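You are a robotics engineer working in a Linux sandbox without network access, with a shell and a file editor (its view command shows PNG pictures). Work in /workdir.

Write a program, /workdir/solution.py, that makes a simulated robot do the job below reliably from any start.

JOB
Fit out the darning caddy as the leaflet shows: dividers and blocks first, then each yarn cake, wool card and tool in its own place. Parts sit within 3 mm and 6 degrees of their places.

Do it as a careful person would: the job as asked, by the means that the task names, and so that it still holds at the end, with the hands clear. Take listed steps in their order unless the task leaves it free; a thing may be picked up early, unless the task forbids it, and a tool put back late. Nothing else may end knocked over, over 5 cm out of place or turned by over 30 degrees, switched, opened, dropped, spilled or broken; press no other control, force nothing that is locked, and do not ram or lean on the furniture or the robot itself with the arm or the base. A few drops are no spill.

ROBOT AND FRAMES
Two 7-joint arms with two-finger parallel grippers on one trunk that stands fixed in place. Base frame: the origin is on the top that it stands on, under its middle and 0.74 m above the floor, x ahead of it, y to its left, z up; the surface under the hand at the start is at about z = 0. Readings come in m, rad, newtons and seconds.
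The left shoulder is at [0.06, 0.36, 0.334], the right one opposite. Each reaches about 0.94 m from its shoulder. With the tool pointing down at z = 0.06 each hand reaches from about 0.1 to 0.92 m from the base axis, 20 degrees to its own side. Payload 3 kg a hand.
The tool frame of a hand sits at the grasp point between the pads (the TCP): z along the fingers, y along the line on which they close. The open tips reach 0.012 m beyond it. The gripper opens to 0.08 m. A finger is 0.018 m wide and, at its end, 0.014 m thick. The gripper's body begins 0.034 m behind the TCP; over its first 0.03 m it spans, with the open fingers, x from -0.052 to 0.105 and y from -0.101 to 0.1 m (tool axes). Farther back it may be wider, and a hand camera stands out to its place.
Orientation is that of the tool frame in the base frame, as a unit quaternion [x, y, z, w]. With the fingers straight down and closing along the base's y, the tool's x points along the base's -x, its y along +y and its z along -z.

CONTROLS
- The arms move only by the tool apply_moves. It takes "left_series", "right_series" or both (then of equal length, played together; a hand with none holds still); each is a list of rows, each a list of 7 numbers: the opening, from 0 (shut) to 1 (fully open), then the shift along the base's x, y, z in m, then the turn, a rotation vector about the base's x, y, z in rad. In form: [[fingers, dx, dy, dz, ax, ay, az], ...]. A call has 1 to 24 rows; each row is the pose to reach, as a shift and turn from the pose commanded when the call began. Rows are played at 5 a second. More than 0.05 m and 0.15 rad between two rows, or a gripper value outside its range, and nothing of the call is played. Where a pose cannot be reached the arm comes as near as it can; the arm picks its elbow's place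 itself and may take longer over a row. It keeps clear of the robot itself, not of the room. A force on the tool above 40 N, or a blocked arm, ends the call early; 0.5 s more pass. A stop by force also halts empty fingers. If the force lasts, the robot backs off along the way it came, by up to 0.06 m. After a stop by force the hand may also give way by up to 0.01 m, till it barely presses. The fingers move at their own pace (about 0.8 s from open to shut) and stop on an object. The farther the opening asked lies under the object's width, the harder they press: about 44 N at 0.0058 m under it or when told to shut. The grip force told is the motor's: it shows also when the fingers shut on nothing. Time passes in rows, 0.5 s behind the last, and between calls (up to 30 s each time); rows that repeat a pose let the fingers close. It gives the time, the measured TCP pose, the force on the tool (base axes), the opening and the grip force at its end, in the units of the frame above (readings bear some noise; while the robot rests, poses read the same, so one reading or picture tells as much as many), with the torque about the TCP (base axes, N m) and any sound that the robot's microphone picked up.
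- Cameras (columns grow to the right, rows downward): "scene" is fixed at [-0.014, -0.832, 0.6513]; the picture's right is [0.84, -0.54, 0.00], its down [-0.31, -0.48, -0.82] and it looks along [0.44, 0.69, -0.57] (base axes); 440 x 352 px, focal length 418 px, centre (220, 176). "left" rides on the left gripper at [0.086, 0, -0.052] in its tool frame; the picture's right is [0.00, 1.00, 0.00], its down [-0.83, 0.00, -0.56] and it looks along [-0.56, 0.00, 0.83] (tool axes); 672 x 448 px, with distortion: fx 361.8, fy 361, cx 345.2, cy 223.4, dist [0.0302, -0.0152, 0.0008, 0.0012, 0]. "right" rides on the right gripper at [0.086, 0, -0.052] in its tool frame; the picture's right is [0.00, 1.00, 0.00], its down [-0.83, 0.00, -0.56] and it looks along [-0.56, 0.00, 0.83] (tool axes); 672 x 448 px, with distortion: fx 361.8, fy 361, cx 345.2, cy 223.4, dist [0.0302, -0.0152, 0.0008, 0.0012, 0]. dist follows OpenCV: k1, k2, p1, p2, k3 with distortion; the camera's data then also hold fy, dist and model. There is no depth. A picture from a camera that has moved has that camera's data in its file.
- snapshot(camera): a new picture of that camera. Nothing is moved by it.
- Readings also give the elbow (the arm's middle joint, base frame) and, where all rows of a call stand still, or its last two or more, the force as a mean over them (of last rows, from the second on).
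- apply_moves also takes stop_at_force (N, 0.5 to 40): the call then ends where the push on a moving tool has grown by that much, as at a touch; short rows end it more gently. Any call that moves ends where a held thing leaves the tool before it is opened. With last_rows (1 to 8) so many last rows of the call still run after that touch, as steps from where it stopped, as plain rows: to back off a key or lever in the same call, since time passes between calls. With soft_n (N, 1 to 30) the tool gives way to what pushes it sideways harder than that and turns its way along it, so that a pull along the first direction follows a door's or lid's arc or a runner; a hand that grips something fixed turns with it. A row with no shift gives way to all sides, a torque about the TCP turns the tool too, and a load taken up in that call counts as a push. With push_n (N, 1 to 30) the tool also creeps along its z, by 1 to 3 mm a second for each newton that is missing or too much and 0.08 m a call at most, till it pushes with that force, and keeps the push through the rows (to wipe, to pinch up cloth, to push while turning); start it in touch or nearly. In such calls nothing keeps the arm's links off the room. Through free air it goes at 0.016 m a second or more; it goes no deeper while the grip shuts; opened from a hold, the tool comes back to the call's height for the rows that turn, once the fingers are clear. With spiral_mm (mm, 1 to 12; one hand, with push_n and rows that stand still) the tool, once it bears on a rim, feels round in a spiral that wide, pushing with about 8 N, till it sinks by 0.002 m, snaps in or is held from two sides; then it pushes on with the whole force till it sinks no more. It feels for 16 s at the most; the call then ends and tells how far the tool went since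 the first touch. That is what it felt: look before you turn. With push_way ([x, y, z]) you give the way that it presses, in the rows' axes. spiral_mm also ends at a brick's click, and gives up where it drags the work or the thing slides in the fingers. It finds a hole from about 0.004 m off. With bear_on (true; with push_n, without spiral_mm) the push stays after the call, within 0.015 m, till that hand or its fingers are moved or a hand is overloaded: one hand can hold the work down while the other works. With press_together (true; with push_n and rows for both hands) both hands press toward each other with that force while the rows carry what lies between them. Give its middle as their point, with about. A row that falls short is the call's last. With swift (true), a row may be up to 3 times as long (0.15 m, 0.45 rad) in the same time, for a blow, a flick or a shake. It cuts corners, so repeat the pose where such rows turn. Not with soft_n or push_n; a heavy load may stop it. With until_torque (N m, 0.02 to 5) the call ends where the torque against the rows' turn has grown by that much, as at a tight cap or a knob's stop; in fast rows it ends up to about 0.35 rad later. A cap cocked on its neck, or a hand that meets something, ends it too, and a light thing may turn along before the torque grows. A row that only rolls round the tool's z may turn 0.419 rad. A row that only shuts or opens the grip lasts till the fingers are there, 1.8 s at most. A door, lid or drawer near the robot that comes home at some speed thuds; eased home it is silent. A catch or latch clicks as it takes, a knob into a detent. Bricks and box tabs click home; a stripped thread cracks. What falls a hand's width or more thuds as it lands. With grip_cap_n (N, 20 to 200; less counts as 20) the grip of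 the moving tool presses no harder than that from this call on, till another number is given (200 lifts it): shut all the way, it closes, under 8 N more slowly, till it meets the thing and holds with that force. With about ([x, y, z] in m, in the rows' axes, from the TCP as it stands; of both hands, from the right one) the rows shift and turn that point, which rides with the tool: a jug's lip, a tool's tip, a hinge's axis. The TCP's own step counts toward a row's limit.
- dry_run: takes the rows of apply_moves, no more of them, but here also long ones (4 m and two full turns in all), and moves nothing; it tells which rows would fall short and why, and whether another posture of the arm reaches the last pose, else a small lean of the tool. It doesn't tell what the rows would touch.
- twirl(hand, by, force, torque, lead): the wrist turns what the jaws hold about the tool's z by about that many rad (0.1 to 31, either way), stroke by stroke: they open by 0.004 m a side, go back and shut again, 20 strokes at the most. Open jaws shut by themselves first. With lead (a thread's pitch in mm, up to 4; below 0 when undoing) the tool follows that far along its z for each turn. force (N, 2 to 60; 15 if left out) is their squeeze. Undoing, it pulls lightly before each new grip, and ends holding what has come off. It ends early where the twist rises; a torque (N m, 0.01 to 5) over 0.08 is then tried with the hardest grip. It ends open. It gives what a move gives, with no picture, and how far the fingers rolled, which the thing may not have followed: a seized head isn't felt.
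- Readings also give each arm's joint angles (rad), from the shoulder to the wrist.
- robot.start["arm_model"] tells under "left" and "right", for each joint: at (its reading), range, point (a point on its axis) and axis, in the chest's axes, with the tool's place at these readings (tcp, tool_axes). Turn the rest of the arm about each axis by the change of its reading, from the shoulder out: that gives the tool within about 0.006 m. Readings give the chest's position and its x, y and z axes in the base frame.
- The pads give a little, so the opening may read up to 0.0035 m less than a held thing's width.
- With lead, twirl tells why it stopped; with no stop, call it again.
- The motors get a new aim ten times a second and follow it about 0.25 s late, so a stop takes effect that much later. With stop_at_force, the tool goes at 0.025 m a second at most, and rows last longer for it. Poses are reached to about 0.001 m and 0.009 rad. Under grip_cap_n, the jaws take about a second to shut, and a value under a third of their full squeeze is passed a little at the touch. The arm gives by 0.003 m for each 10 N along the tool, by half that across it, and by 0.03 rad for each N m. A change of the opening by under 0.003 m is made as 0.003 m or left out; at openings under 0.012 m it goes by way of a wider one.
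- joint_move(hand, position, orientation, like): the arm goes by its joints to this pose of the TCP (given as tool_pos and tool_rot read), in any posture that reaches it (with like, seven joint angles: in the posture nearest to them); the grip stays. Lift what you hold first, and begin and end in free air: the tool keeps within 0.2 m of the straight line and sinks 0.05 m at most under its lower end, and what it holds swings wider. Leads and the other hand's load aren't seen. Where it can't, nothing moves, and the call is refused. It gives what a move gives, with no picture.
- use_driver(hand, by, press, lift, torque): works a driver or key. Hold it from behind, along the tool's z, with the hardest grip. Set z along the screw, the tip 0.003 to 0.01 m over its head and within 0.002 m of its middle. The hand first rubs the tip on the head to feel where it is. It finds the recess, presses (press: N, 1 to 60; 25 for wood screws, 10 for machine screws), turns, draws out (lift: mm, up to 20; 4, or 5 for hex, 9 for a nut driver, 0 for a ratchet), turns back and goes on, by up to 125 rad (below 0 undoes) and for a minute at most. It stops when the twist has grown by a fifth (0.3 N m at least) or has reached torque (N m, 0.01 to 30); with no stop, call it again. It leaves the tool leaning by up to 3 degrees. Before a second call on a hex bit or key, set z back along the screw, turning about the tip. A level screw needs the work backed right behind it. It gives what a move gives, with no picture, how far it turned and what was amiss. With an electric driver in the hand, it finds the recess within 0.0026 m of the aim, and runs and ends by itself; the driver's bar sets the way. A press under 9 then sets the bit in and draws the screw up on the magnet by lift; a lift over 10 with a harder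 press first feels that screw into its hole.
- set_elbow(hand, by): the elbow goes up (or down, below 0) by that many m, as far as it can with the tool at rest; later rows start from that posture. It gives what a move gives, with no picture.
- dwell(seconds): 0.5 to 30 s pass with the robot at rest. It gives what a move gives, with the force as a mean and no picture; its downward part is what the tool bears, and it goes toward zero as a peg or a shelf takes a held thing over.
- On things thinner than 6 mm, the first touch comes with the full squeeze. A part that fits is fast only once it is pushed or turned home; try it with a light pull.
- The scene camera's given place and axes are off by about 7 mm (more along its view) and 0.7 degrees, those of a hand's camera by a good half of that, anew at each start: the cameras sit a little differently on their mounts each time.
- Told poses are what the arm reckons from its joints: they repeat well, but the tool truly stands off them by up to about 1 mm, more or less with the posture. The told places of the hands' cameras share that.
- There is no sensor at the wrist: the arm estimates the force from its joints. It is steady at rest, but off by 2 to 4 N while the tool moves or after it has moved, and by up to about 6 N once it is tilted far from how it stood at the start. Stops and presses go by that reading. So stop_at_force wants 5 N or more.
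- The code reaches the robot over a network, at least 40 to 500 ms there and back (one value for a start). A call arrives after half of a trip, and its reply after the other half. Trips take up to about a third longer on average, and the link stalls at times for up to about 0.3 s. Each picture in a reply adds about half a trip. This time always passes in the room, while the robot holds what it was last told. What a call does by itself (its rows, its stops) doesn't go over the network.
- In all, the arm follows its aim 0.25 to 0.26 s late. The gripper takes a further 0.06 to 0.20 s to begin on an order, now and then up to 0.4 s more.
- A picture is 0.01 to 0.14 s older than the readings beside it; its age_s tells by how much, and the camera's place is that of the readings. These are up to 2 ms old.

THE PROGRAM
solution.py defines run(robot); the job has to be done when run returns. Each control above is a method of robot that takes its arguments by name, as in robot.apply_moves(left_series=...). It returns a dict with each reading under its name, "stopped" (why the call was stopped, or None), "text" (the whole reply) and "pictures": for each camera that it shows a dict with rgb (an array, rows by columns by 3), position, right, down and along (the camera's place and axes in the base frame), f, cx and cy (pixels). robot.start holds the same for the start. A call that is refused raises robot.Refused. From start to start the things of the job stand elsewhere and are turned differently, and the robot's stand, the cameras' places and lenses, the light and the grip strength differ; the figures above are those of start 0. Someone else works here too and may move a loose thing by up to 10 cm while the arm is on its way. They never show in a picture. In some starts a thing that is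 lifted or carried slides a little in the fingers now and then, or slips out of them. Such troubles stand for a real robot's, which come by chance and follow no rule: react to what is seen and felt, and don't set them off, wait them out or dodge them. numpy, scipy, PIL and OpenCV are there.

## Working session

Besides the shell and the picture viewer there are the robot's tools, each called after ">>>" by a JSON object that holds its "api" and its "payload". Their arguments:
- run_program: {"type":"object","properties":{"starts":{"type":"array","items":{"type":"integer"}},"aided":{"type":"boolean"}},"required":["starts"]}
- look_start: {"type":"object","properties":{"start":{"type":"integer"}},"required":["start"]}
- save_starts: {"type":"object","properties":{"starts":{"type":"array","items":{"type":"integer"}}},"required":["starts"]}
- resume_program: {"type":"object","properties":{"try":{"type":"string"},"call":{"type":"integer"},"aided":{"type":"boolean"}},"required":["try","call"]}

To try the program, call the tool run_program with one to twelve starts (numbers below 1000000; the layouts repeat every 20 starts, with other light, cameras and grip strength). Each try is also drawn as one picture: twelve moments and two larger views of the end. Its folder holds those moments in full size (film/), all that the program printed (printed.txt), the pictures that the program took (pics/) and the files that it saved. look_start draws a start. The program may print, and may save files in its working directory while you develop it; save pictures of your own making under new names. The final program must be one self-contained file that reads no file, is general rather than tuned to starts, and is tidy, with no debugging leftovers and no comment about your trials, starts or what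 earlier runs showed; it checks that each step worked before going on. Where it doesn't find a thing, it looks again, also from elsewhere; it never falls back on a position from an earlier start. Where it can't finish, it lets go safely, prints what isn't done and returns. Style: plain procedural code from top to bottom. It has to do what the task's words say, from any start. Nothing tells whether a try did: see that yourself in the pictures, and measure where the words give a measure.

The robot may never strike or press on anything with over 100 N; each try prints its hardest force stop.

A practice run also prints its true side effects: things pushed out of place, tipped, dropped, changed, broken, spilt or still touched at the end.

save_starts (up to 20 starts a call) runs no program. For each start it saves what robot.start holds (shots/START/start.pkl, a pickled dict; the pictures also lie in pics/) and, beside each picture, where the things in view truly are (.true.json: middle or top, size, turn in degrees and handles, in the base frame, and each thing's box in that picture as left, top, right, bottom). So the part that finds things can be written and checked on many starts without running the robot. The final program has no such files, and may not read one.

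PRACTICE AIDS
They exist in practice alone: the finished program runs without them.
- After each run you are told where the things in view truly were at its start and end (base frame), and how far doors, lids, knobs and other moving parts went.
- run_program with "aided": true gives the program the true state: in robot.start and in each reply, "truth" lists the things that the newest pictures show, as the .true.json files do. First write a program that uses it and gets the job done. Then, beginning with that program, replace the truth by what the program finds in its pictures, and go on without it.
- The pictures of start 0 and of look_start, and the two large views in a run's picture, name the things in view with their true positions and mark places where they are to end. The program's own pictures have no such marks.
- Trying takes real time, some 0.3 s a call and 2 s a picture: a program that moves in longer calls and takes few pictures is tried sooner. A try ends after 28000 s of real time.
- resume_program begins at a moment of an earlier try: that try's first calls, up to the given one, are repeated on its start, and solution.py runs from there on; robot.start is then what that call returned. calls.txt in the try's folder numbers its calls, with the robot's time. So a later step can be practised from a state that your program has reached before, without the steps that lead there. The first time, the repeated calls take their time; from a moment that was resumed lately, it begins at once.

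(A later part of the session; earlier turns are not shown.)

```bash
cd /workdir; ls runs/003_start0 runs/003_start0/pics | head -30; head -32 runs/003_start0/printed.txt; cat runs/003_start0/calls.txt | tail -18 | cut -c1-300; python3 -c "
import pickle
L=pickle.load(open('runs/003_start0/log.pkl','rb'))
from PIL import Image
for n,h,s in L:
    Image.fromarray(s['pictures'][h]['rgb']).rotate(180).resize((1344,896),Image.LANCZOS).save(f'v/e_{n}.png')
print(L[0][2]['text'], L[0][2].keys(), L[0][2]['taken'])
seen={}
for n,h,s in L:
    for t in s['truth']: seen[t['name']]=t
for k,t in seen.items(): print(t)
"
```

```text
runs/003_start0:
calls.txt
film
film.png
log.pkl
pics
printed.txt
solution.py

runs/003_start0/pics:
000_left.json
000_left.png
000_right.json
000_right.png
000_scene.json
000_scene.png
004_right.json
004_right.png
006_right.json
006_right.png
008_right.json
008_right.png
011_right.json
011_right.png
013_right.json
013_right.png
016_right.json
016_right.png
018_right.json
018_right.png
move left [0.45 0.35 0.3 ] 9 real 0.67 [] None [0.4495, 0.3505, 0.3004] 2.5
t: 2.5
left_tool_pos: [0.4495, 0.3505, 0.3004]
left_tool_rot: [0.001, 1.0, -0.001, 0.002]
left_force: [0.0, -1.2, -0.6]
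left_torque: [0.4, -0.03, -0.04]
left_opening: 0.0799
left_grip_force: 0.1
left_joint angles: [0.082, -0.452, -0.058, 2.618, -0.028, 0.972, 0.045]
left_elbow: [-0.003, 0.3699, 0.6539]
right_tool_pos: [0.4719, -0.3596, 0.3468]
right_tool_rot: [0.0, 1.0, -0.001, -0.001]
right_force: [0.8, -0.3, -0.3]
right_torque: [0.03, 0.06, 0.03]
right_opening: 0.0799
right_grip_force: 0.0
right_joint angles: [-0.01, -0.424, 0.01, 2.47, 0.003, 1.098, -0.002]
right_elbow: [0.0052, -0.3592, 0.6562]
left joints allow a turn about the tool's z of: [4.538, -2.793]
chest position: [0.0, 0.0, 0.3341]
chest axes: [[1.0, 0.0, 0.0], [0.0, 1.0, 0.0], [0.0, 0.0, 1.0]]
move right [ 0.505 -0.04   0.338] 9 real 0.64 [] None [0.5044, -0.0393, 0.3384] 5.3
snap real 0.58 ['stopped', 'text', 'taken', 'truth'] None
move right [ 0.583 -0.14   0.147] 6 real 0.49 [] None [0.5841, -0.1407, 0.146] 7.8
snap real 0.42 ['stopped', 'text', 'taken', 'truth'] None
move right [0.583 0.05  0.147] 5 real 0.47 [] None [0.5826, 0.0502, 0.1467] 10.3
snap real 0.42 ['stopped', 'text', 'taken', 'truth'] None
move right [0.618 0.05  0.24 ] 3 real 0.44 [] None [0.6176, 0.05, 0.2401] 12.2
snap real 0.4 ['stopped', 'text', 'taken', 'truth'] None
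move right [ 0.618 -0.14   0.24 ] 5 real 0.53 [] None [0.6178, -0.1407, 0.2398] 14.5
snap real 0.44 ['stopped', 'text', 'taken', 'truth'] None
move right [ 0.668 -0.14   0.31 ] 3 real 0.43 [] None [0.6683, -0.1394, 0.3097] 16.4
22 28.9 s apply_moves
23 29.2 s snapshot
24 32.0 s apply_moves
25 32.3 s snapshot
26 35.8 s apply_moves
27 36.2 s snapshot
28 37.3 s apply_moves
29 37.7 s snapshot
30 39.2 s apply_moves
31 39.5 s snapshot
32 42.8 s apply_moves
33 43.1 s snapshot
34 44.3 s apply_moves
35 44.7 s snapshot
36 47.7 s apply_moves
37 48.0 s snapshot
38 51.6 s apply_moves
39 51.9 s snapshot
taken dict_keys(['stopped', 'text', 'taken', 'truth', 'pictures']) 
{'name': 'long divider', 'centre': [0.378, 0.21, 0.039], 'size': [0.183, 0.004, 0.052], 'yaw': -90.0, 'tilt': 0, 'foot_top_z': [0.013, 0.065]}
{'name': 'short divider', 'centre': [0.302, 0.21, 0.038], 'size': [0.131, 0.004, 0.05], 'yaw': -90.0, 'tilt': 0, 'foot_top_z': [0.013, 0.063]}
{'name': 'yarn cake', 'centre': [0.509, 0.042, 0.033], 'size': [0.049, 0.049, 0.048], 'yaw': -94.0, 'tilt': 0, 'foot_top_z': [0.009, 0.057]}
{'name': 'slotted block', 'centre': [0.5, -0.03, 0.031], 'size': [0.054, 0.058, 0.044], 'yaw': -90.0, 'tilt': 0, 'foot_top_z': [0.009, 0.053]}
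{'name': 'drilled block', 'centre': [0.505, -0.155, 0.031], 'size': [0.054, 0.058, 0.044], 'yaw': -134.0, 'tilt': 0, 'foot_top_z': [0.009, 0.053]}
{'name': 'small darning mushroom', 'centre': [0.372, -0.526, 0.051], 'size': [0.05, 0.05, 0.084], 'yaw': 39.0, 'tilt': 0, 'foot_top_z': [0.009, 0.093]}
{'name': 'darning wool card', 'centre': [0.473, -0.335, 0.044], 'size': [0.044, 0.007, 0.062], 'yaw': -90.0, 'tilt': 3, 'foot_top_z': [0.013, 0.075]}
{'name': 'short loom pick', 'centre': [0.345, -0.386, 0.058], 'size': [0.012, 0.012, 0.09], 'yaw': -90.0, 'tilt': 0, 'foot_top_z': [0.013, 0.103]}
{'name': 'short crochet hook', 'centre': [0.345, -0.254, 0.058], 'size': [0.012, 0.012, 0.09], 'yaw': -90.0, 'tilt': 0, 'foot_top_z': [0.013, 0.103]}
{'name': 'latch hook', 'centre': [0.345, -0.342, 0.058], 'size': [0.012, 0.012, 0.09], 'yaw': -90.0, 'tilt': 0, 'foot_top_z': [0.013, 0.103]}
{'name': 'needle case', 'centre': [0.345, -0.298, 0.05], 'size': [0.016, 0.016, 0.073], 'yaw': -90.0, 'tilt': 0, 'foot_top_z': [0.013, 0.086]}
```

View /workdir/v/e_leaf.png

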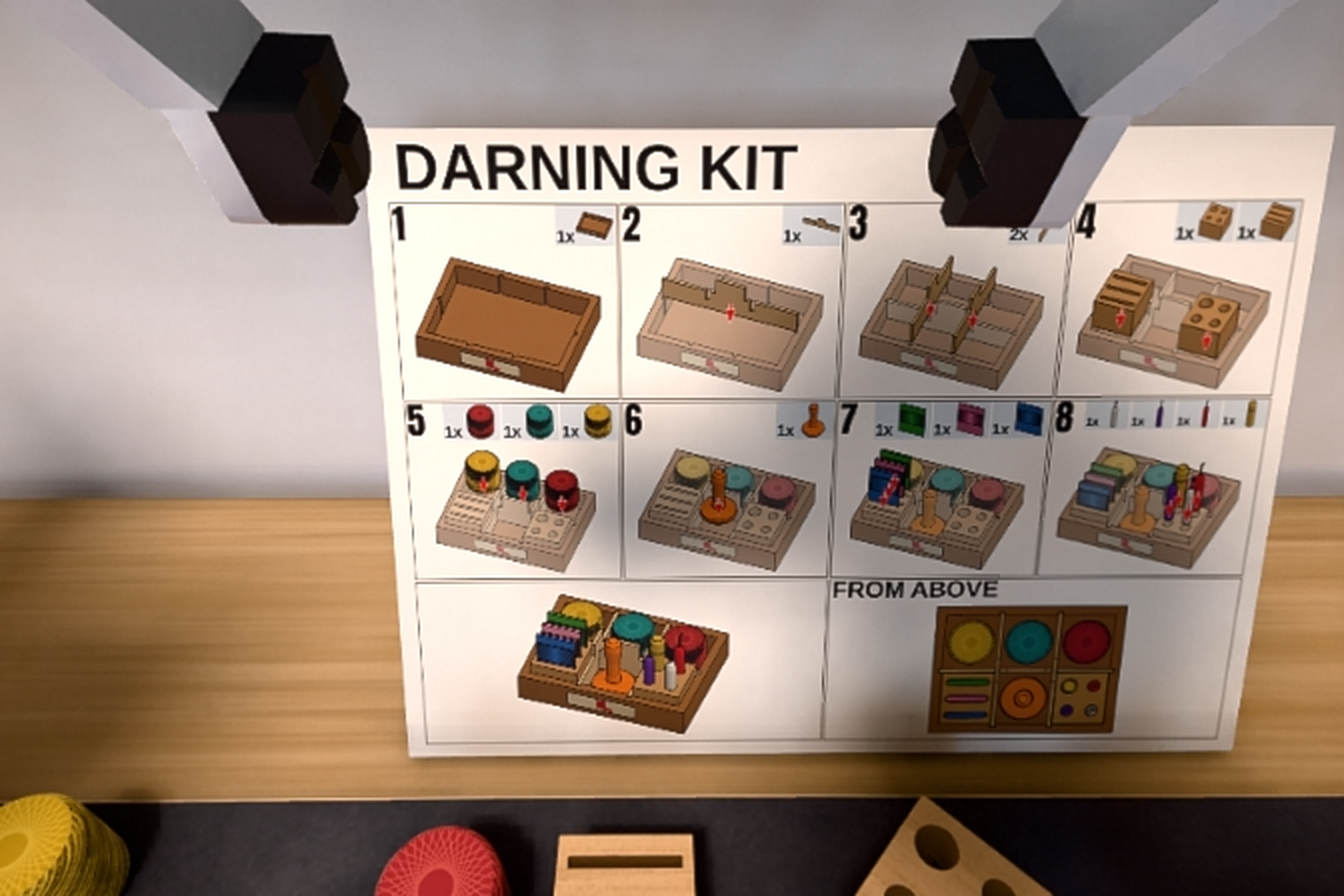

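```bash
cd /workdir; cat > mont.py <<'EOF'
import sys
from PIL import Image
def mont(ims,cols,out,size=None):
    ims=[Image.open(i) if isinstance(i,str) else (Image.fromarray(i) if not isinstance(i,Image.Image) else i) for i in ims]
    if size: ims=[i.resize(size,Image.LANCZOS) for i in ims]
    w=max(i.size[0] for i in ims);h=max(i.size[1] for i in ims)
    W=Image.new('RGB',(w*cols,h*((len(ims)+cols-1)//cols)))
    for k,i in enumerate(ims): W.paste(i,((k%cols)*w,(k//cols)*h))
    W.save(out)
EOF
python3 -c "
from mont import *
mont(['v/e_leaf_above.png','v/e_leaf78.png','v/e_leaf34.png','v/e_leaf12.png'],2,'v/m1.png',(900,600))
mont(['v/e_caddy_top_near.png','v/e_caddy0.png','v/e_caddy60.png','v/e_blocks.png'],2,'v/m2.png',(900,600))
mont(['v/e_tools.png','v/e_mush.png','v/e_div.png','v/e_divside.png'],2,'v/m3.png',(900,600))
"
```

```text
(no output)
```

View /workdir/v/m1.png

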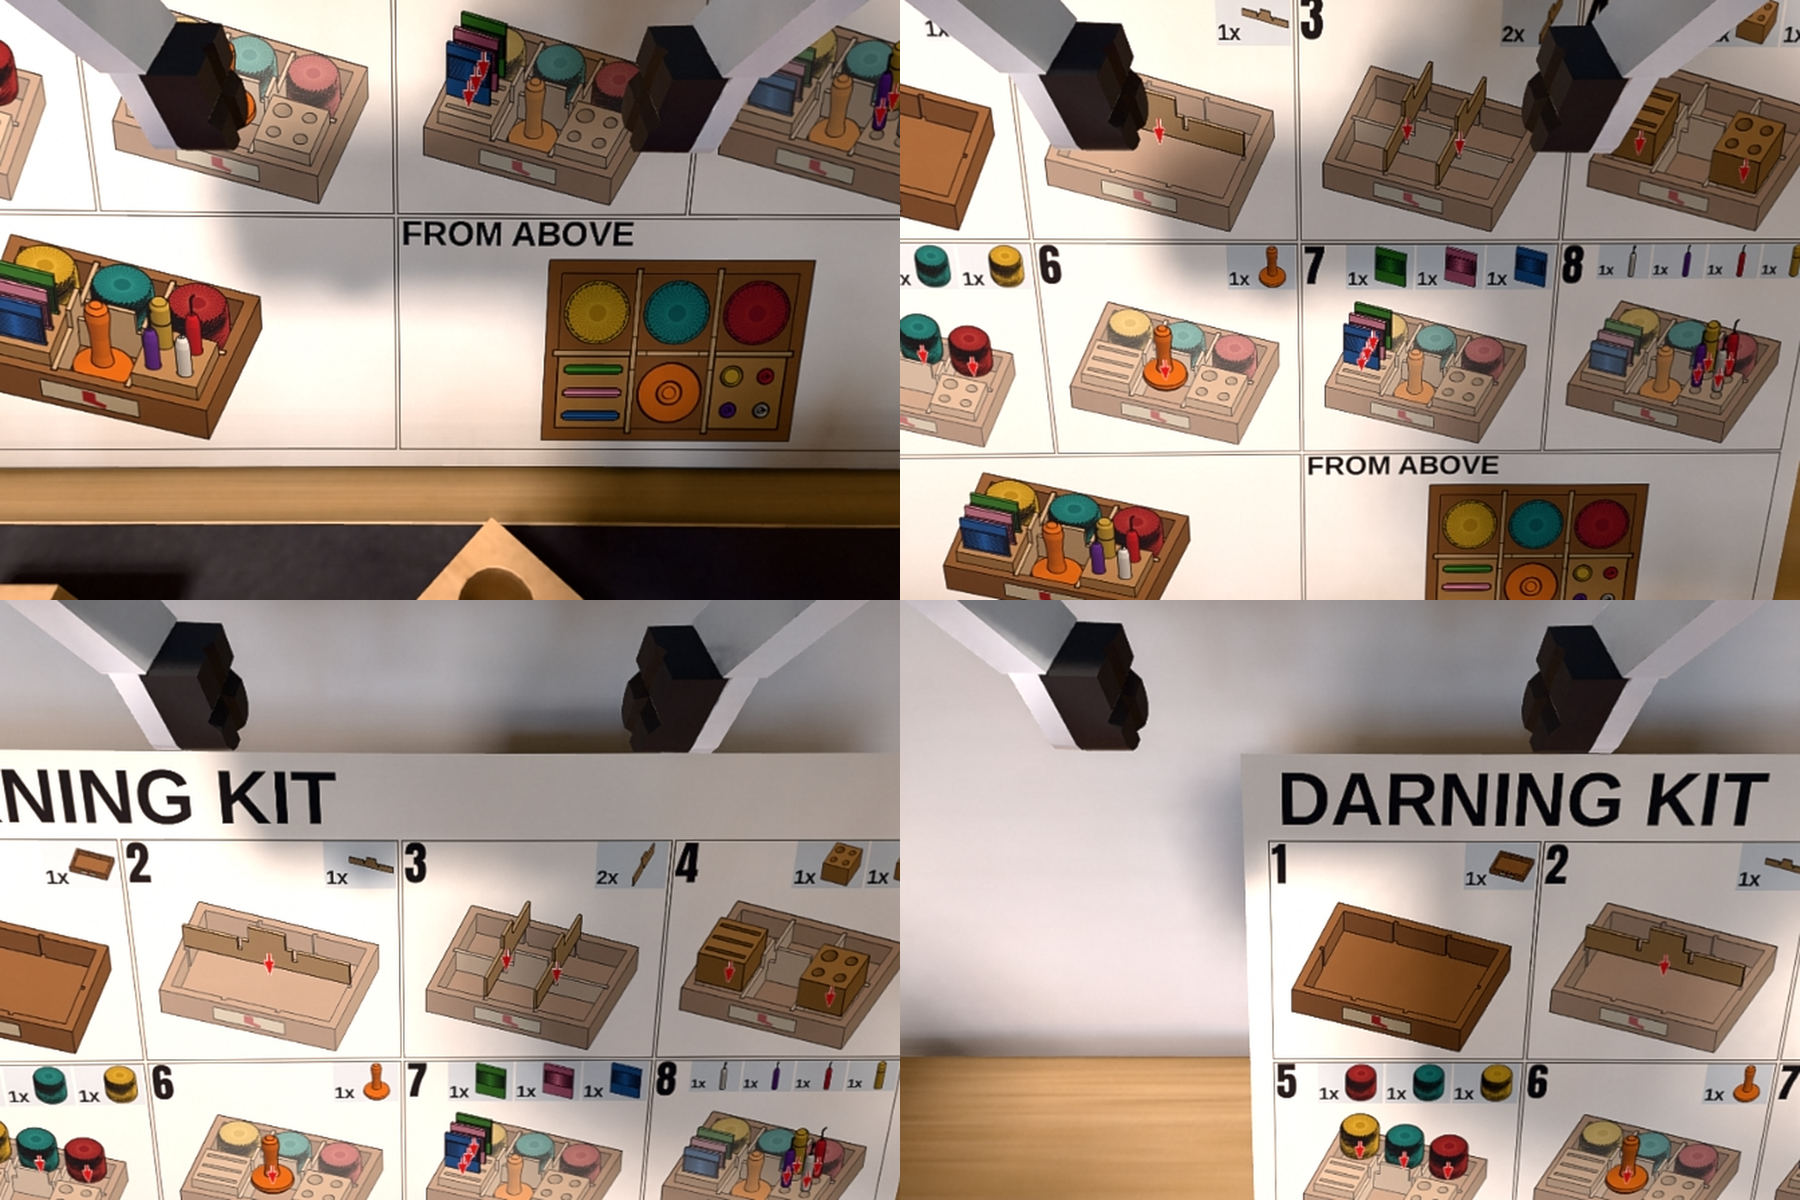

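View /workdir/v/m2.png

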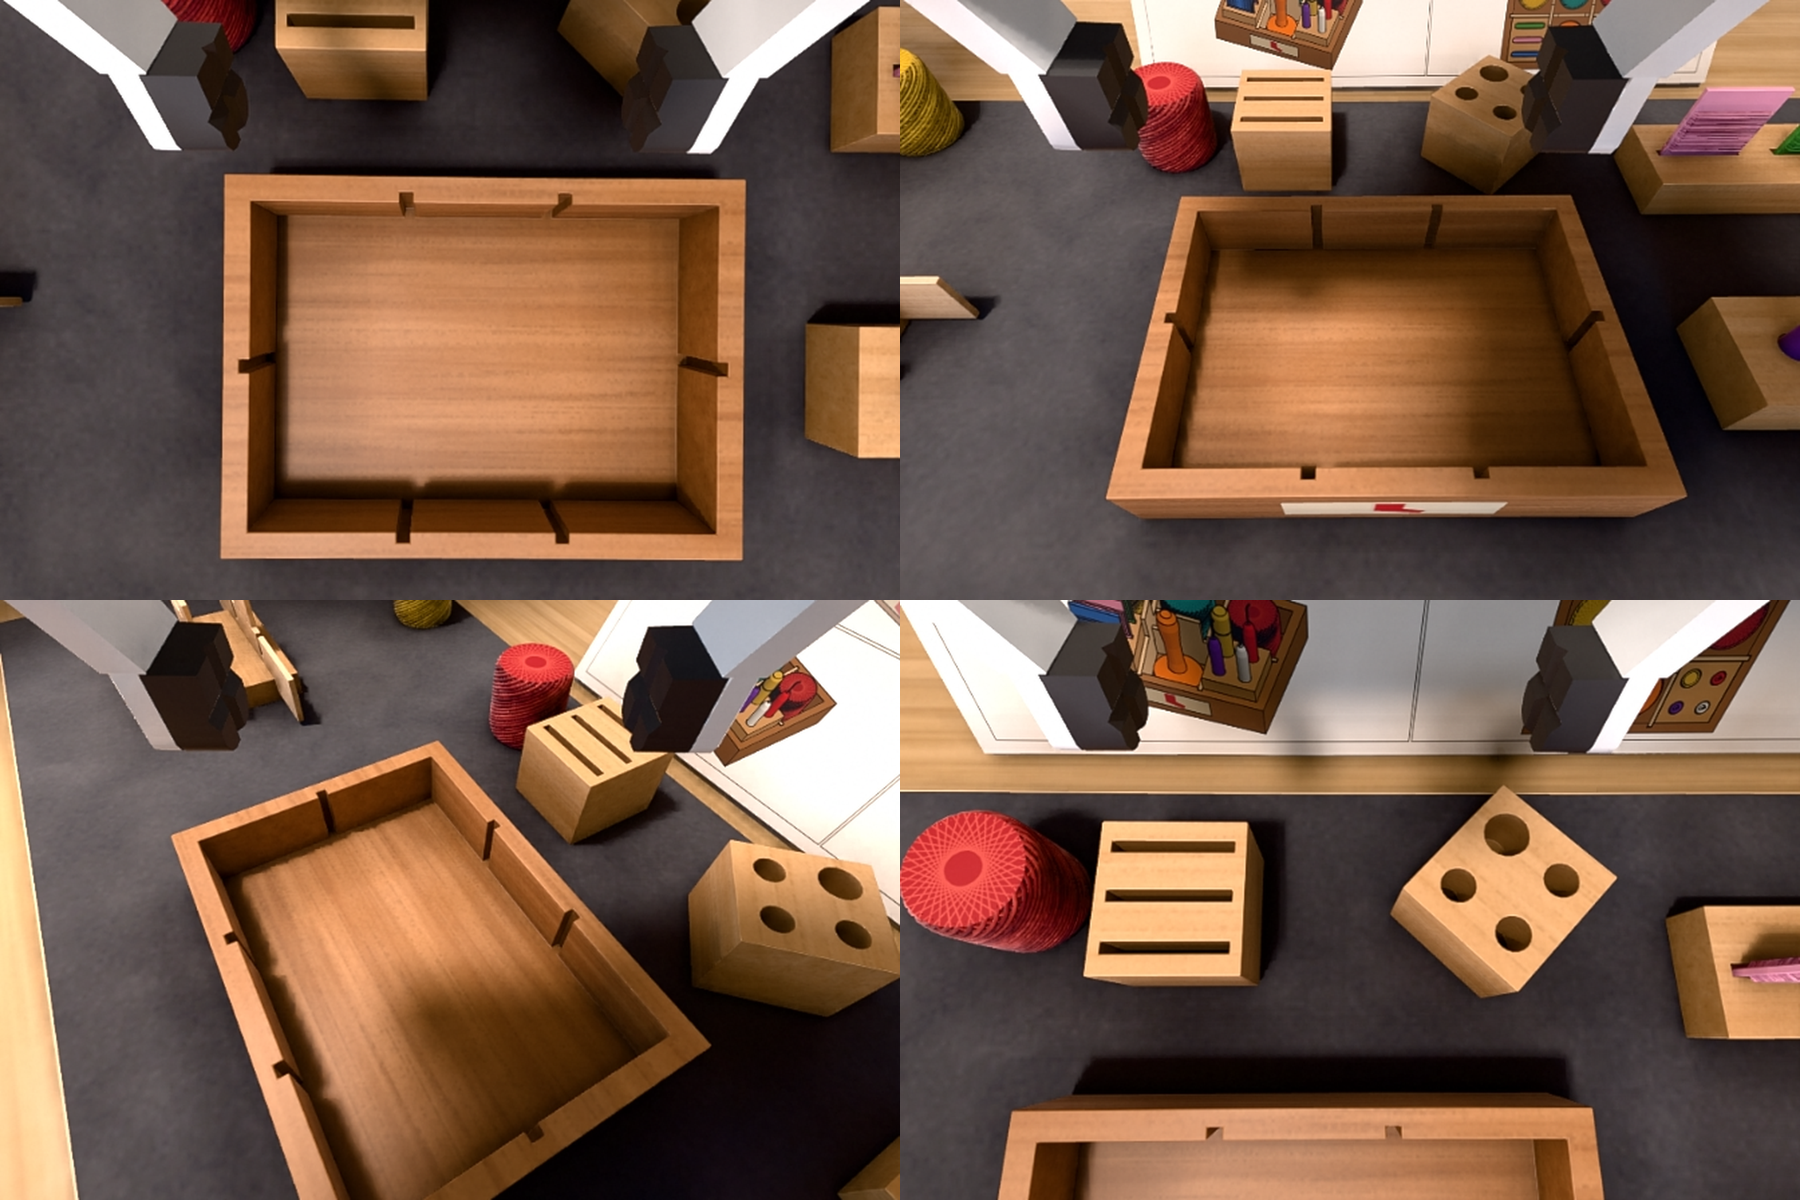

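View /workdir/v/m3.png

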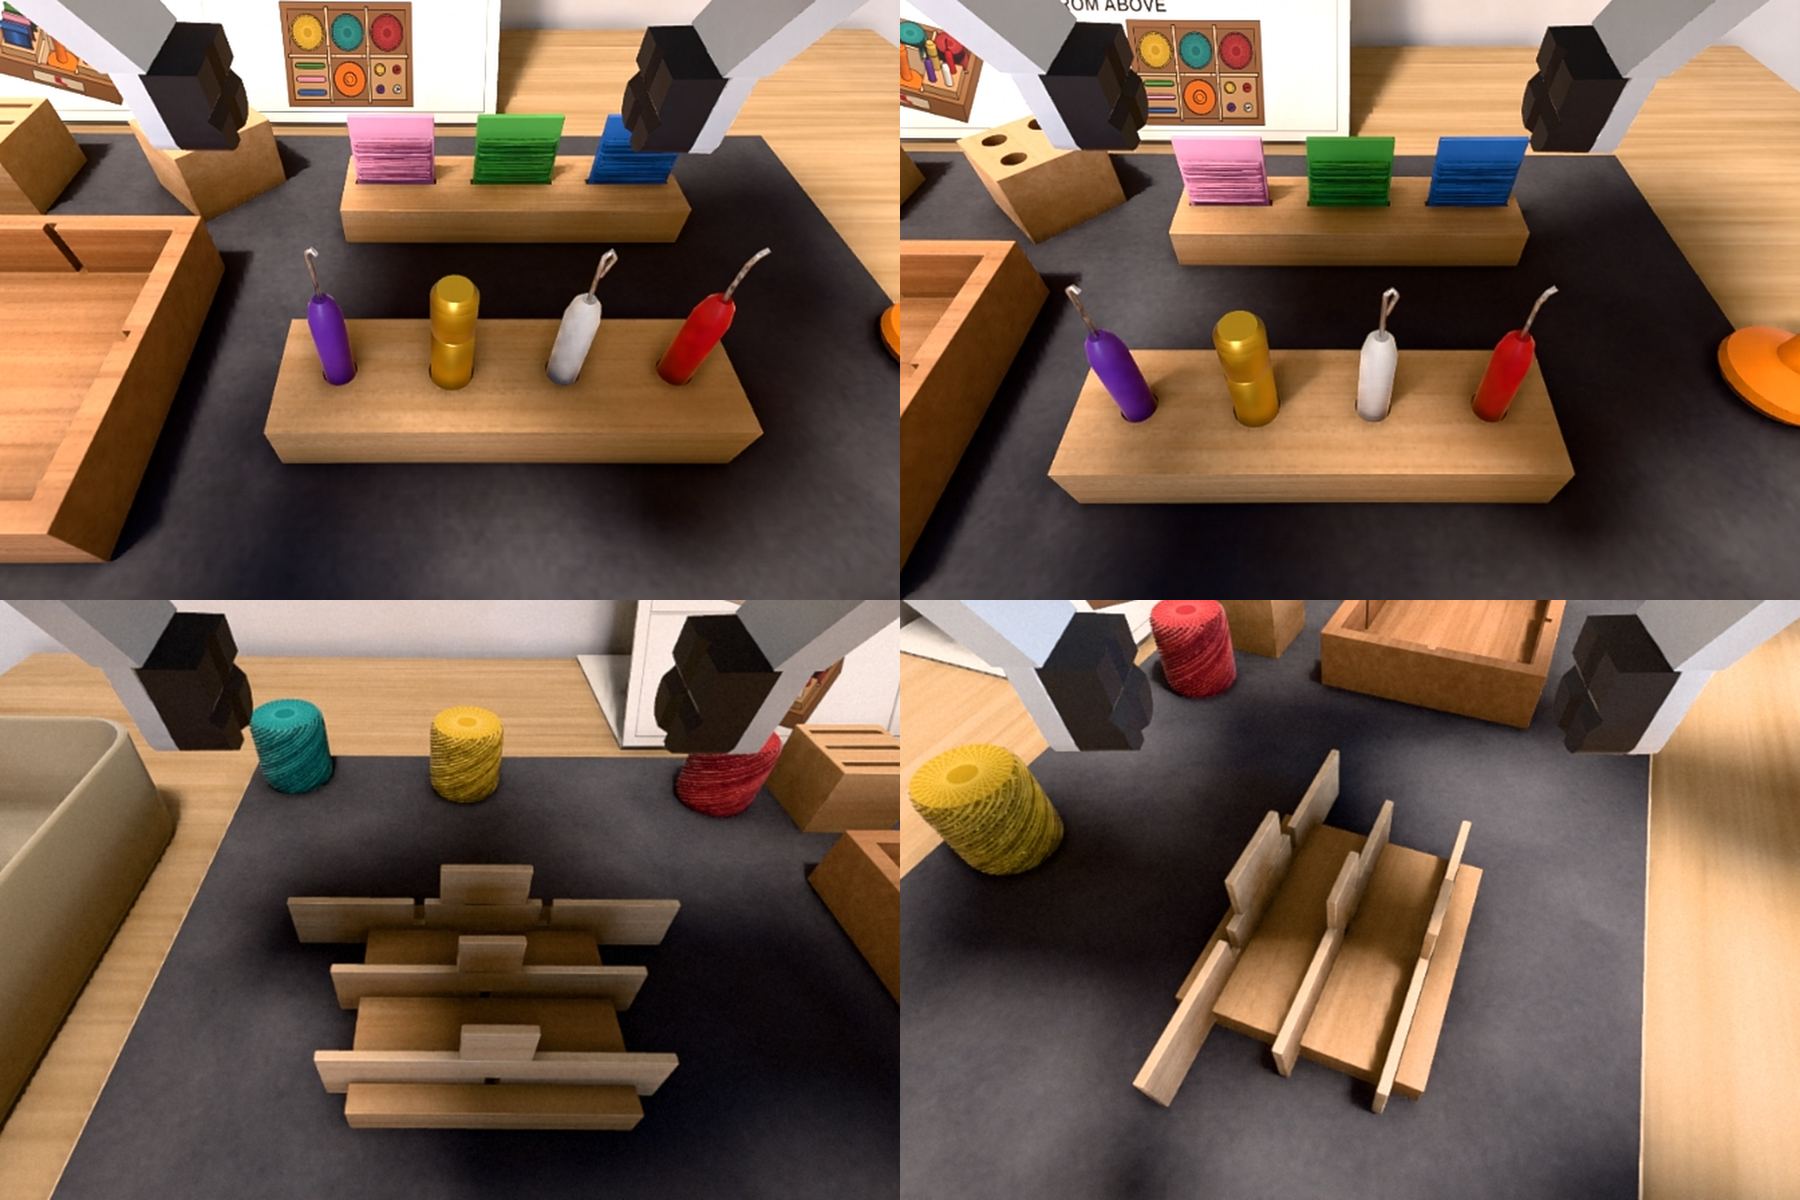

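```bash
cd /workdir; python3 - <<'EOF'
import pickle,numpy as np
from scipy.spatial.transform import Rotation as Rot
np.set_printoptions(precision=4,suppress=True,linewidth=200)
for s in range(0,20,2):
    d=pickle.load(open(f'shots/{s}/start.pkl','rb'))
    o=''
    for h in ['left','right']:
        c=d['pictures'][h]; R=Rot.from_quat(d[h+'_tool_rot'])
        o+=f" {R.inv().apply(c['position']-np.array(d[h+'_tool_pos']))} {R.inv().apply(c['along'])}"
    print(s,o,c['f'],c['cx'],c['cy'],c['rgb'].shape[:2], np.round(d['left_tool_pos'],2), np.round(d['right_tool_pos'],2))
EOF
cat > solution.py <<'EOF'
import numpy as np, pickle, time
from scipy.spatial.transform import Rotation as Rot
DOWN = Rot.from_quat([0,1,0,0])
def ori(yaw=0., pitch=0.):
    return Rot.from_euler('z', yaw, degrees=True)*Rot.from_euler('y', pitch, degrees=True)*DOWN
def extra(r):
    return ' | '.join(l for l in r['text'].split('\n') if not l.startswith(('left_','right_','chest','t:')))
def run(robot):
    S={'r':robot.start}
    log=[]
    def rows_to(h,p,R,g):
        r=S['r']
        p0=np.array(r[h+'_tool_pos']); R0=Rot.from_quat(r[h+'_tool_rot'])
        d=np.array(p)-p0; w=(R*R0.inv()).as_rotvec()
        n=int(max(np.linalg.norm(d)/0.045,np.linalg.norm(w)/0.14))+1
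        return [[float(x) for x in [g,*(d*k/n),*(w*k/n)]] for k in range(1,n+1)]
    def go(h,p,R,g=1.0):
        r=robot.apply_moves(**{h+'_series':rows_to(h,p,R,g)})
        print('move',h,np.round(p,3),r['stopped'],r[h+'_tool_pos'],r['t'],r[h+'_joint angles'],extra(r))
        S['r']=r
        return r
    def dry(h,p,R):
        r=robot.dry_run(**{h+'_series':rows_to(h,p,R,1.0)})
        print('dry',h,p,list(r.keys()),r['text'])
    def snap(h,name):
        s=robot.snapshot(camera=h); log.append((name,h,s,S['r']))
    def look(h,target,dist,yaw,pitch,name):
        R=ori(yaw,pitch)
        along=R.apply([-0.56,0,0.83]); along/=np.linalg.norm(along)
        p=np.array(target)-along*dist-R.apply([0.086,0,-0.052])
        go(h,p,R); snap(h,name)
    dry('right',[0.295,-0.336,0.08],ori())
    dry('right',[0.295,-0.336,0.18],ori())
    dry('right',[0.307,-0.32,0.16],ori(0,-10))
    dry('left',[0.252,0.41,0.07],ori(90))
    dry('left',[0.252,0.26,0.12],ori(-90))
    go('left',[0.40,0.10,0.20],ori(0))
    look('right',[0.40,0.10,0.25],0.30,90,-50,'hand_side')
    go('left',[0.40,0.10,0.20],ori(90),0.0)
    snap('right','hand_back'); snap('left','shut')
    go('left',[0.40,0.10,0.20],ori(90),0.3)
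    look('right',[0.40,0.10,0.215],0.19,90,-55,'fingers'); snap('left','o3')
    go('left',[0.40,0.10,0.20],ori(0),0.3)
    snap('right','fingers_side')
    go('left',[0.40,0.10,0.20],ori(-90),0.6)
    snap('right','fingers_back')
    for g in [0.0,0.05,0.1,0.125,0.0,0.1,0.15,0.2]:
        r=robot.apply_moves(left_series=[[g,0,0,0,0,0,0]])
        print(g*0.08,r['t'],r['left_opening'],r['left_grip_force'],extra(r))
    pickle.dump(log,open('log.pkl','wb'))
EOF
```

```text
0  [ 0.0868  0.0004 -0.0523] [-0.5621  0.      0.827 ] [ 0.0848 -0.0013 -0.0528] [-0.5629  0.0003  0.8266] 361.8 345.2 223.4 (448, 672) [0.65 0.09 0.26] [ 0.47 -0.36  0.35]
2  [ 0.0861 -0.001  -0.0524] [-0.5608  0.0011  0.828 ] [ 0.0869  0.0017 -0.0527] [-0.5615  0.0007  0.8275] 361.8 345.2 223.4 (448, 672) [0.55 0.16 0.27] [ 0.55 -0.28  0.28]
4  [ 0.0865  0.0003 -0.0524] [-0.5622  0.0024  0.8269] [ 0.0857 -0.0011 -0.0527] [-0.5628  0.0024  0.8266] 361.8 345.2 223.4 (448, 672) [0.62 0.22 0.3 ] [ 0.52 -0.22  0.33]
6  [ 0.0862  0.0004 -0.0522] [-0.5613 -0.0001  0.8277] [ 0.0874 -0.001  -0.0529] [-0.5609  0.0011  0.8279] 361.8 345.2 223.4 (448, 672) [0.61 0.19 0.26] [ 0.48 -0.21  0.3 ]
8  [ 0.0862  0.0003 -0.0523] [-0.5641  0.      0.8257] [ 0.0874 -0.0006 -0.0526] [-0.564   0.0004  0.8259] 361.8 345.2 223.4 (448, 672) [0.47 0.28 0.31] [ 0.62 -0.25  0.28]
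10  [ 0.0868  0.0003 -0.0526] [-0.5619  0.0001  0.8272] [ 0.0848 -0.0009 -0.0531] [-0.5617  0.      0.8274] 361.8 345.2 223.4 (448, 672) [0.63 0.29 0.36] [ 0.51 -0.21  0.33]
12  [ 0.0868 -0.0003 -0.0524] [-0.5627 -0.0009  0.8266] [ 0.0849  0.0008 -0.0528] [-0.5634 -0.0002  0.8262] 361.8 345.2 223.4 (448, 672) [0.61 0.26 0.36] [ 0.53 -0.24  0.33]
14  [ 0.0861 -0.0006 -0.0522] [-0.5625 -0.0007  0.8267] [ 0.0864  0.0017 -0.0529] [-0.5634  0.0006  0.8263] 361.8 345.2 223.4 (448, 672) [0.57 0.28 0.34] [ 0.53 -0.26  0.27]
16  [ 0.087  -0.     -0.0525] [-0.5621 -0.0007  0.8271] [ 0.0846  0.0005 -0.0526] [-0.5621  0.0007  0.827 ] 361.8 345.2 223.4 (448, 672) [0.52 0.26 0.32] [ 0.56 -0.2   0.33]
18  [ 0.0863  0.0002 -0.052 ] [-0.5619  0.      0.8272] [ 0.0884 -0.0009 -0.0528] [-0.5619 -0.0002  0.8272] 361.8 345.2 223.4 (448, 672) [0.69 0.05 0.28] [ 0.57 -0.39  0.33]
```

>>> {"api": "run_program", "payload": {"starts": [0]}}

```text
start 0: the program ran to its end; ended at 36 s after 27 calls; force stops 1, the hardest at 40 N; side effects: none; picture: runs/004_start0/film.png
truly, at the start (base frame, m): long divider middle [0.378, 0.21, 0.039], turned -90.0 degrees; short divider middle [0.34, 0.21, 0.038], turned -90.0 degrees; short divider middle [0.302, 0.21, 0.038], turned -90.0 degrees; yarn cake middle [0.524, 0.213, 0.033], turned 123.0 degrees; yarn cake middle [0.533, 0.333, 0.033], turned 70.0 degrees; yarn cake middle [0.509, 0.042, 0.033], turned -94.0 degrees; slotted block middle [0.5, -0.03, 0.031], turned -90.0 degrees; drilled block middle [0.505, -0.155, 0.031], turned -134.0 degrees; small darning mushroom middle [0.372, -0.526, 0.051], turned 39.0 degrees; darning wool card middle [0.473, -0.401, 0.044], turned -90.0 degrees; darning wool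 card middle [0.473, -0.269, 0.044], turned -90.0 degrees; darning wool card middle [0.473, -0.335, 0.044], turned -90.0 degrees; short loom pick middle [0.345, -0.386, 0.058], turned -90.0 degrees; short crochet hook middle [0.345, -0.254, 0.058], turned -90.0 degrees; latch hook middle [0.345, -0.342, 0.058], turned -90.0 degrees; needle case middle [0.345, -0.298, 0.05], turned -90.0 degrees
truly, at the end (base frame, m): long divider middle [0.378, 0.21, 0.039], turned -90.0 degrees; short divider middle [0.34, 0.21, 0.038], turned -90.0 degrees; short divider middle [0.302, 0.21, 0.038], turned -90.0 degrees; yarn cake middle [0.524, 0.213, 0.033], turned 123.0 degrees; yarn cake middle [0.533, 0.333, 0.033], turned 70.0 degrees; yarn cake middle [0.509, 0.042, 0.033], turned -94.0 degrees; slotted block middle [0.5, -0.03, 0.031], turned -90.0 degrees; drilled block middle [0.505, -0.155, 0.031], turned -134.0 degrees; small darning mushroom middle [0.372, -0.526, 0.051], turned 39.0 degrees; darning wool card middle [0.473, -0.401, 0.044], turned -90.0 degrees; darning wool card middle [0.473, -0.269, 0.044], turned -90.0 degrees; darning wool card middle [0.473, -0.335, 0.044], turned -90.0 degrees; short loom pick middle [0.345, -0.386, 0.058], turned -90.0 degrees; short crochet hook middle [0.345, -0.254, 0.058], turned -90.0 degrees; latch hook middle [0.345, -0.342, 0.058], turned -90.0 degrees; needle case middle [0.345, -0.298, 0.05], turned -90.0 degrees
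nts allow a turn about the tool's z of: [4.363, -1.396]
move right [ 0.4   -0.103  0.314] None [0.4, -0.1034, 0.3137] 7.0 [1.056, -0.555, -0.579, 2.756, 0.902, 0.595, -1.785] right joints allow a turn about the tool's z of: [4.014, -3.316]
move left [0.4 0.1 0.2] None [0.3998, 0.0996, 0.1997] 10.8 [-0.122, -0.192, 0.798, 2.609, 0.216, 0.679, 2.065] left joints allow a turn about the tool's z of: [5.76, 0.0]
move left [0.4 0.1 0.2] None [0.3998, 0.0995, 0.1995] 13.3 [-0.12, -0.19, 0.796, 2.609, 0.215, 0.679, 2.068] left joints allow a turn about the tool's z of: [5.76, 0.0]
move right [0.4   0.002 0.259] None [0.4006, 0.0023, 0.2595] 15.1 [1.422, -0.188, -0.71, 2.571, 1.539, 0.571, -2.218] right joints allow a turn about the tool's z of: [4.189, -1.396]
move left [0.4 0.1 0.2] stopped in row 11 (right hand): the force on the tool passed its limit at 40 N (the readings are from after the stop); the commanded pose is now the measured one [0.4025, 0.1057, 0.1982] 19.0 [0.035, -0.159, 0.609, 2.608, 0.194, 0.689, 0.873] left joints allow a turn about the tool's z of: [4.538, -1.222] | stops so far: 1, the hardest at 40 N | stopped in row 11 (right hand): the force on the tool passed its limit at 40 N (the readings are from after the stop); the commanded pose is now the measured one
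move left [0.4 0.1 0.2] None [0.4007, 0.0999, 0.1996] 23.1 [0.237, -0.148, 0.424, 2.613, 0.098, 0.667, -0.991] left joints allow a turn about the tool's z of: [2.618, -3.142] | stops so far: 1, the hardest at 40 N
0.0 25.3 0.0 34.0 left joints allow a turn about the tool's z of: [2.618, -3.142] | stops so far: 1, the hardest at 40 N
0.004 26.5 0.0041 0.1 left joints allow a turn about the tool's z of: [2.618, -3.142] | stops so far: 1, the hardest at 40 N
0.008 28.1 0.0081 0.0 left joints allow a turn about the tool's z of: [2.618, -3.142] | stops so far: 1, the hardest at 40 N
0.01 29.6 0.01 0.1 left joints allow a turn about the tool's z of: [2.618, -3.142] | stops so far: 1, the hardest at 40 N
0.0 30.9 0.0 34.0 left joints allow a turn about the tool's z of: [2.618, -3.142] | stops so far: 1, the hardest at 40 N
0.008 32.3 0.0081 0.1 left joints allow a turn about the tool's z of: [2.618, -3.142] | stops so far: 1, the hardest at 40 N
0.012 33.9 0.0119 0.1 left joints allow a turn about the tool's z of: [2.618, -3.142] | stops so far: 1, the hardest at 40 N
0.016 35.4 0.0159 0.1 left joints allow a turn about the tool's z of: [2.618, -3.142] | stops so far: 1, the hardest at 40 N
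```

```bash
cd /workdir; head -12 runs/004_start0/printed.txt | cut -c1-900; python3 -c "
import pickle
from mont import *
L=pickle.load(open('runs/004_start0/log.pkl','rb'))
print([n for n,*_ in L])
mont([Image.fromarray(s['pictures'][h]['rgb']).rotate(180) for n,h,s,r in L if n in ('hand_side','hand_back','shut','fingers','o3','fingers_back')],3,'v/m1.png')
"
```

```text
dry right [0.295, -0.336, 0.08] ['stopped', 'text', 'right hand would fall short', 'pictures'] right hand would fall short: row 7, 8 (row 7: the arm would meet the robot's body; short by 0.009 m and 0.0 rad; another posture of the arm reaches the last pose)
dry right [0.295, -0.336, 0.18] ['stopped', 'text', 'right hand would fall short', 'pictures'] right hand would fall short: row 6 (row 6: the arm would meet the robot's body; short by 0.029 m and 0.0 rad; no clear posture reaches the last pose from here; it does with the tool turned by [-0.192, 0.192, 0.0] rad about the base axes)
dry right [0.307, -0.32, 0.16] ['stopped', 'text', 'right hand would fall short', 'pictures'] right hand would fall short: row 5, 6 (row 5: the arm would meet the robot's body; short by 0.012 m and 0.0 rad; another posture of the arm reaches the last pose)
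dry left [0.252, 0.41, 0.07] ['stopped', 'text', 'left hand would fall short', 'pictures'] left hand would fall short: row 11, 12, 13 (row 11: joint 4 at its end (1 is at the shoulder); short by 0.005 m and 0.017 rad; no clear posture reaches the last pose from here; it does with the tool turned by [-0.262, 0.0, 0.0] rad about the base axes)
dry left [0.252, 0.26, 0.12] ['stopped', 'text', 'left hand would fall short', 'pictures'] left hand would fall short: row 11, 12 (row 11: joint 4 at its end (1 is at the shoulder); short by 0.007 m and 0.017 rad; another posture of the arm reaches the last pose)
move left [0.4 0.1 0.2] None [0.3999, 0.1005, 0.1999] 3.6 [0.405, -0.145, 0.253, 2.618, 0.056, 0.66, 0.613] left joints allow a turn about the tool's z of: [4.363, -1.396]
move right [ 0.4   -0.103  0.314] None [0.4, -0.1034, 0.3137] 7.0 [1.056, -0.555, -0.579, 2.756, 0.902, 0.595, -1.785] right joints allow a turn about the tool's z of: [4.014, -3.316]
move left [0.4 0.1 0.2] None [0.3998, 0.0996, 0.1997] 10.8 [-0.122, -0.192, 0.798, 2.609, 0.216, 0.679, 2.065] left joints allow a turn about the tool's z of: [5.76, 0.0]
move left [0.4 0.1 0.2] None [0.3998, 0.0995, 0.1995] 13.3 [-0.12, -0.19, 0.796, 2.609, 0.215, 0.679, 2.068] left joints allow a turn about the tool's z of: [5.76, 0.0]
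move right [0.4   0.002 0.259] None [0.4006, 0.0023, 0.2595] 15.1 [1.422, -0.188, -0.71, 2.571, 1.539, 0.571, -2.218] right joints allow a turn about the tool's z of: [4.189, -1.396]
move left [0.4 0.1 0.2] stopped in row 11 (right hand): the force on the tool passed its limit at 40 N (the readings are from after the stop); the commanded pose is now the measured one [0.4025, 0.1057, 0.1982] 19.0 [0.035, -0.159, 0.609, 2.608, 0.194, 0.689, 0.873] left joints allow a turn about the tool's z of: [4.538, -1.222] | stops so far: 1, the hardest at 40 N | stopped in row 11 (right hand): the force on the tool passed its limit at 40 N (the readings are from after the stop); the commanded pose is now the measured one
move left [0.4 0.1 0.2] None [0.4007, 0.0999, 0.1996] 23.1 [0.237, -0.148, 0.424, 2.613, 0.098, 0.667, -0.991] left joints allow a turn about the tool's z of: [2.618, -3.142] | stops so far: 1, the hardest at 40 N
['hand_side', 'hand_back', 'shut', 'fingers', 'o3', 'fingers_side', 'fingers_back']
```

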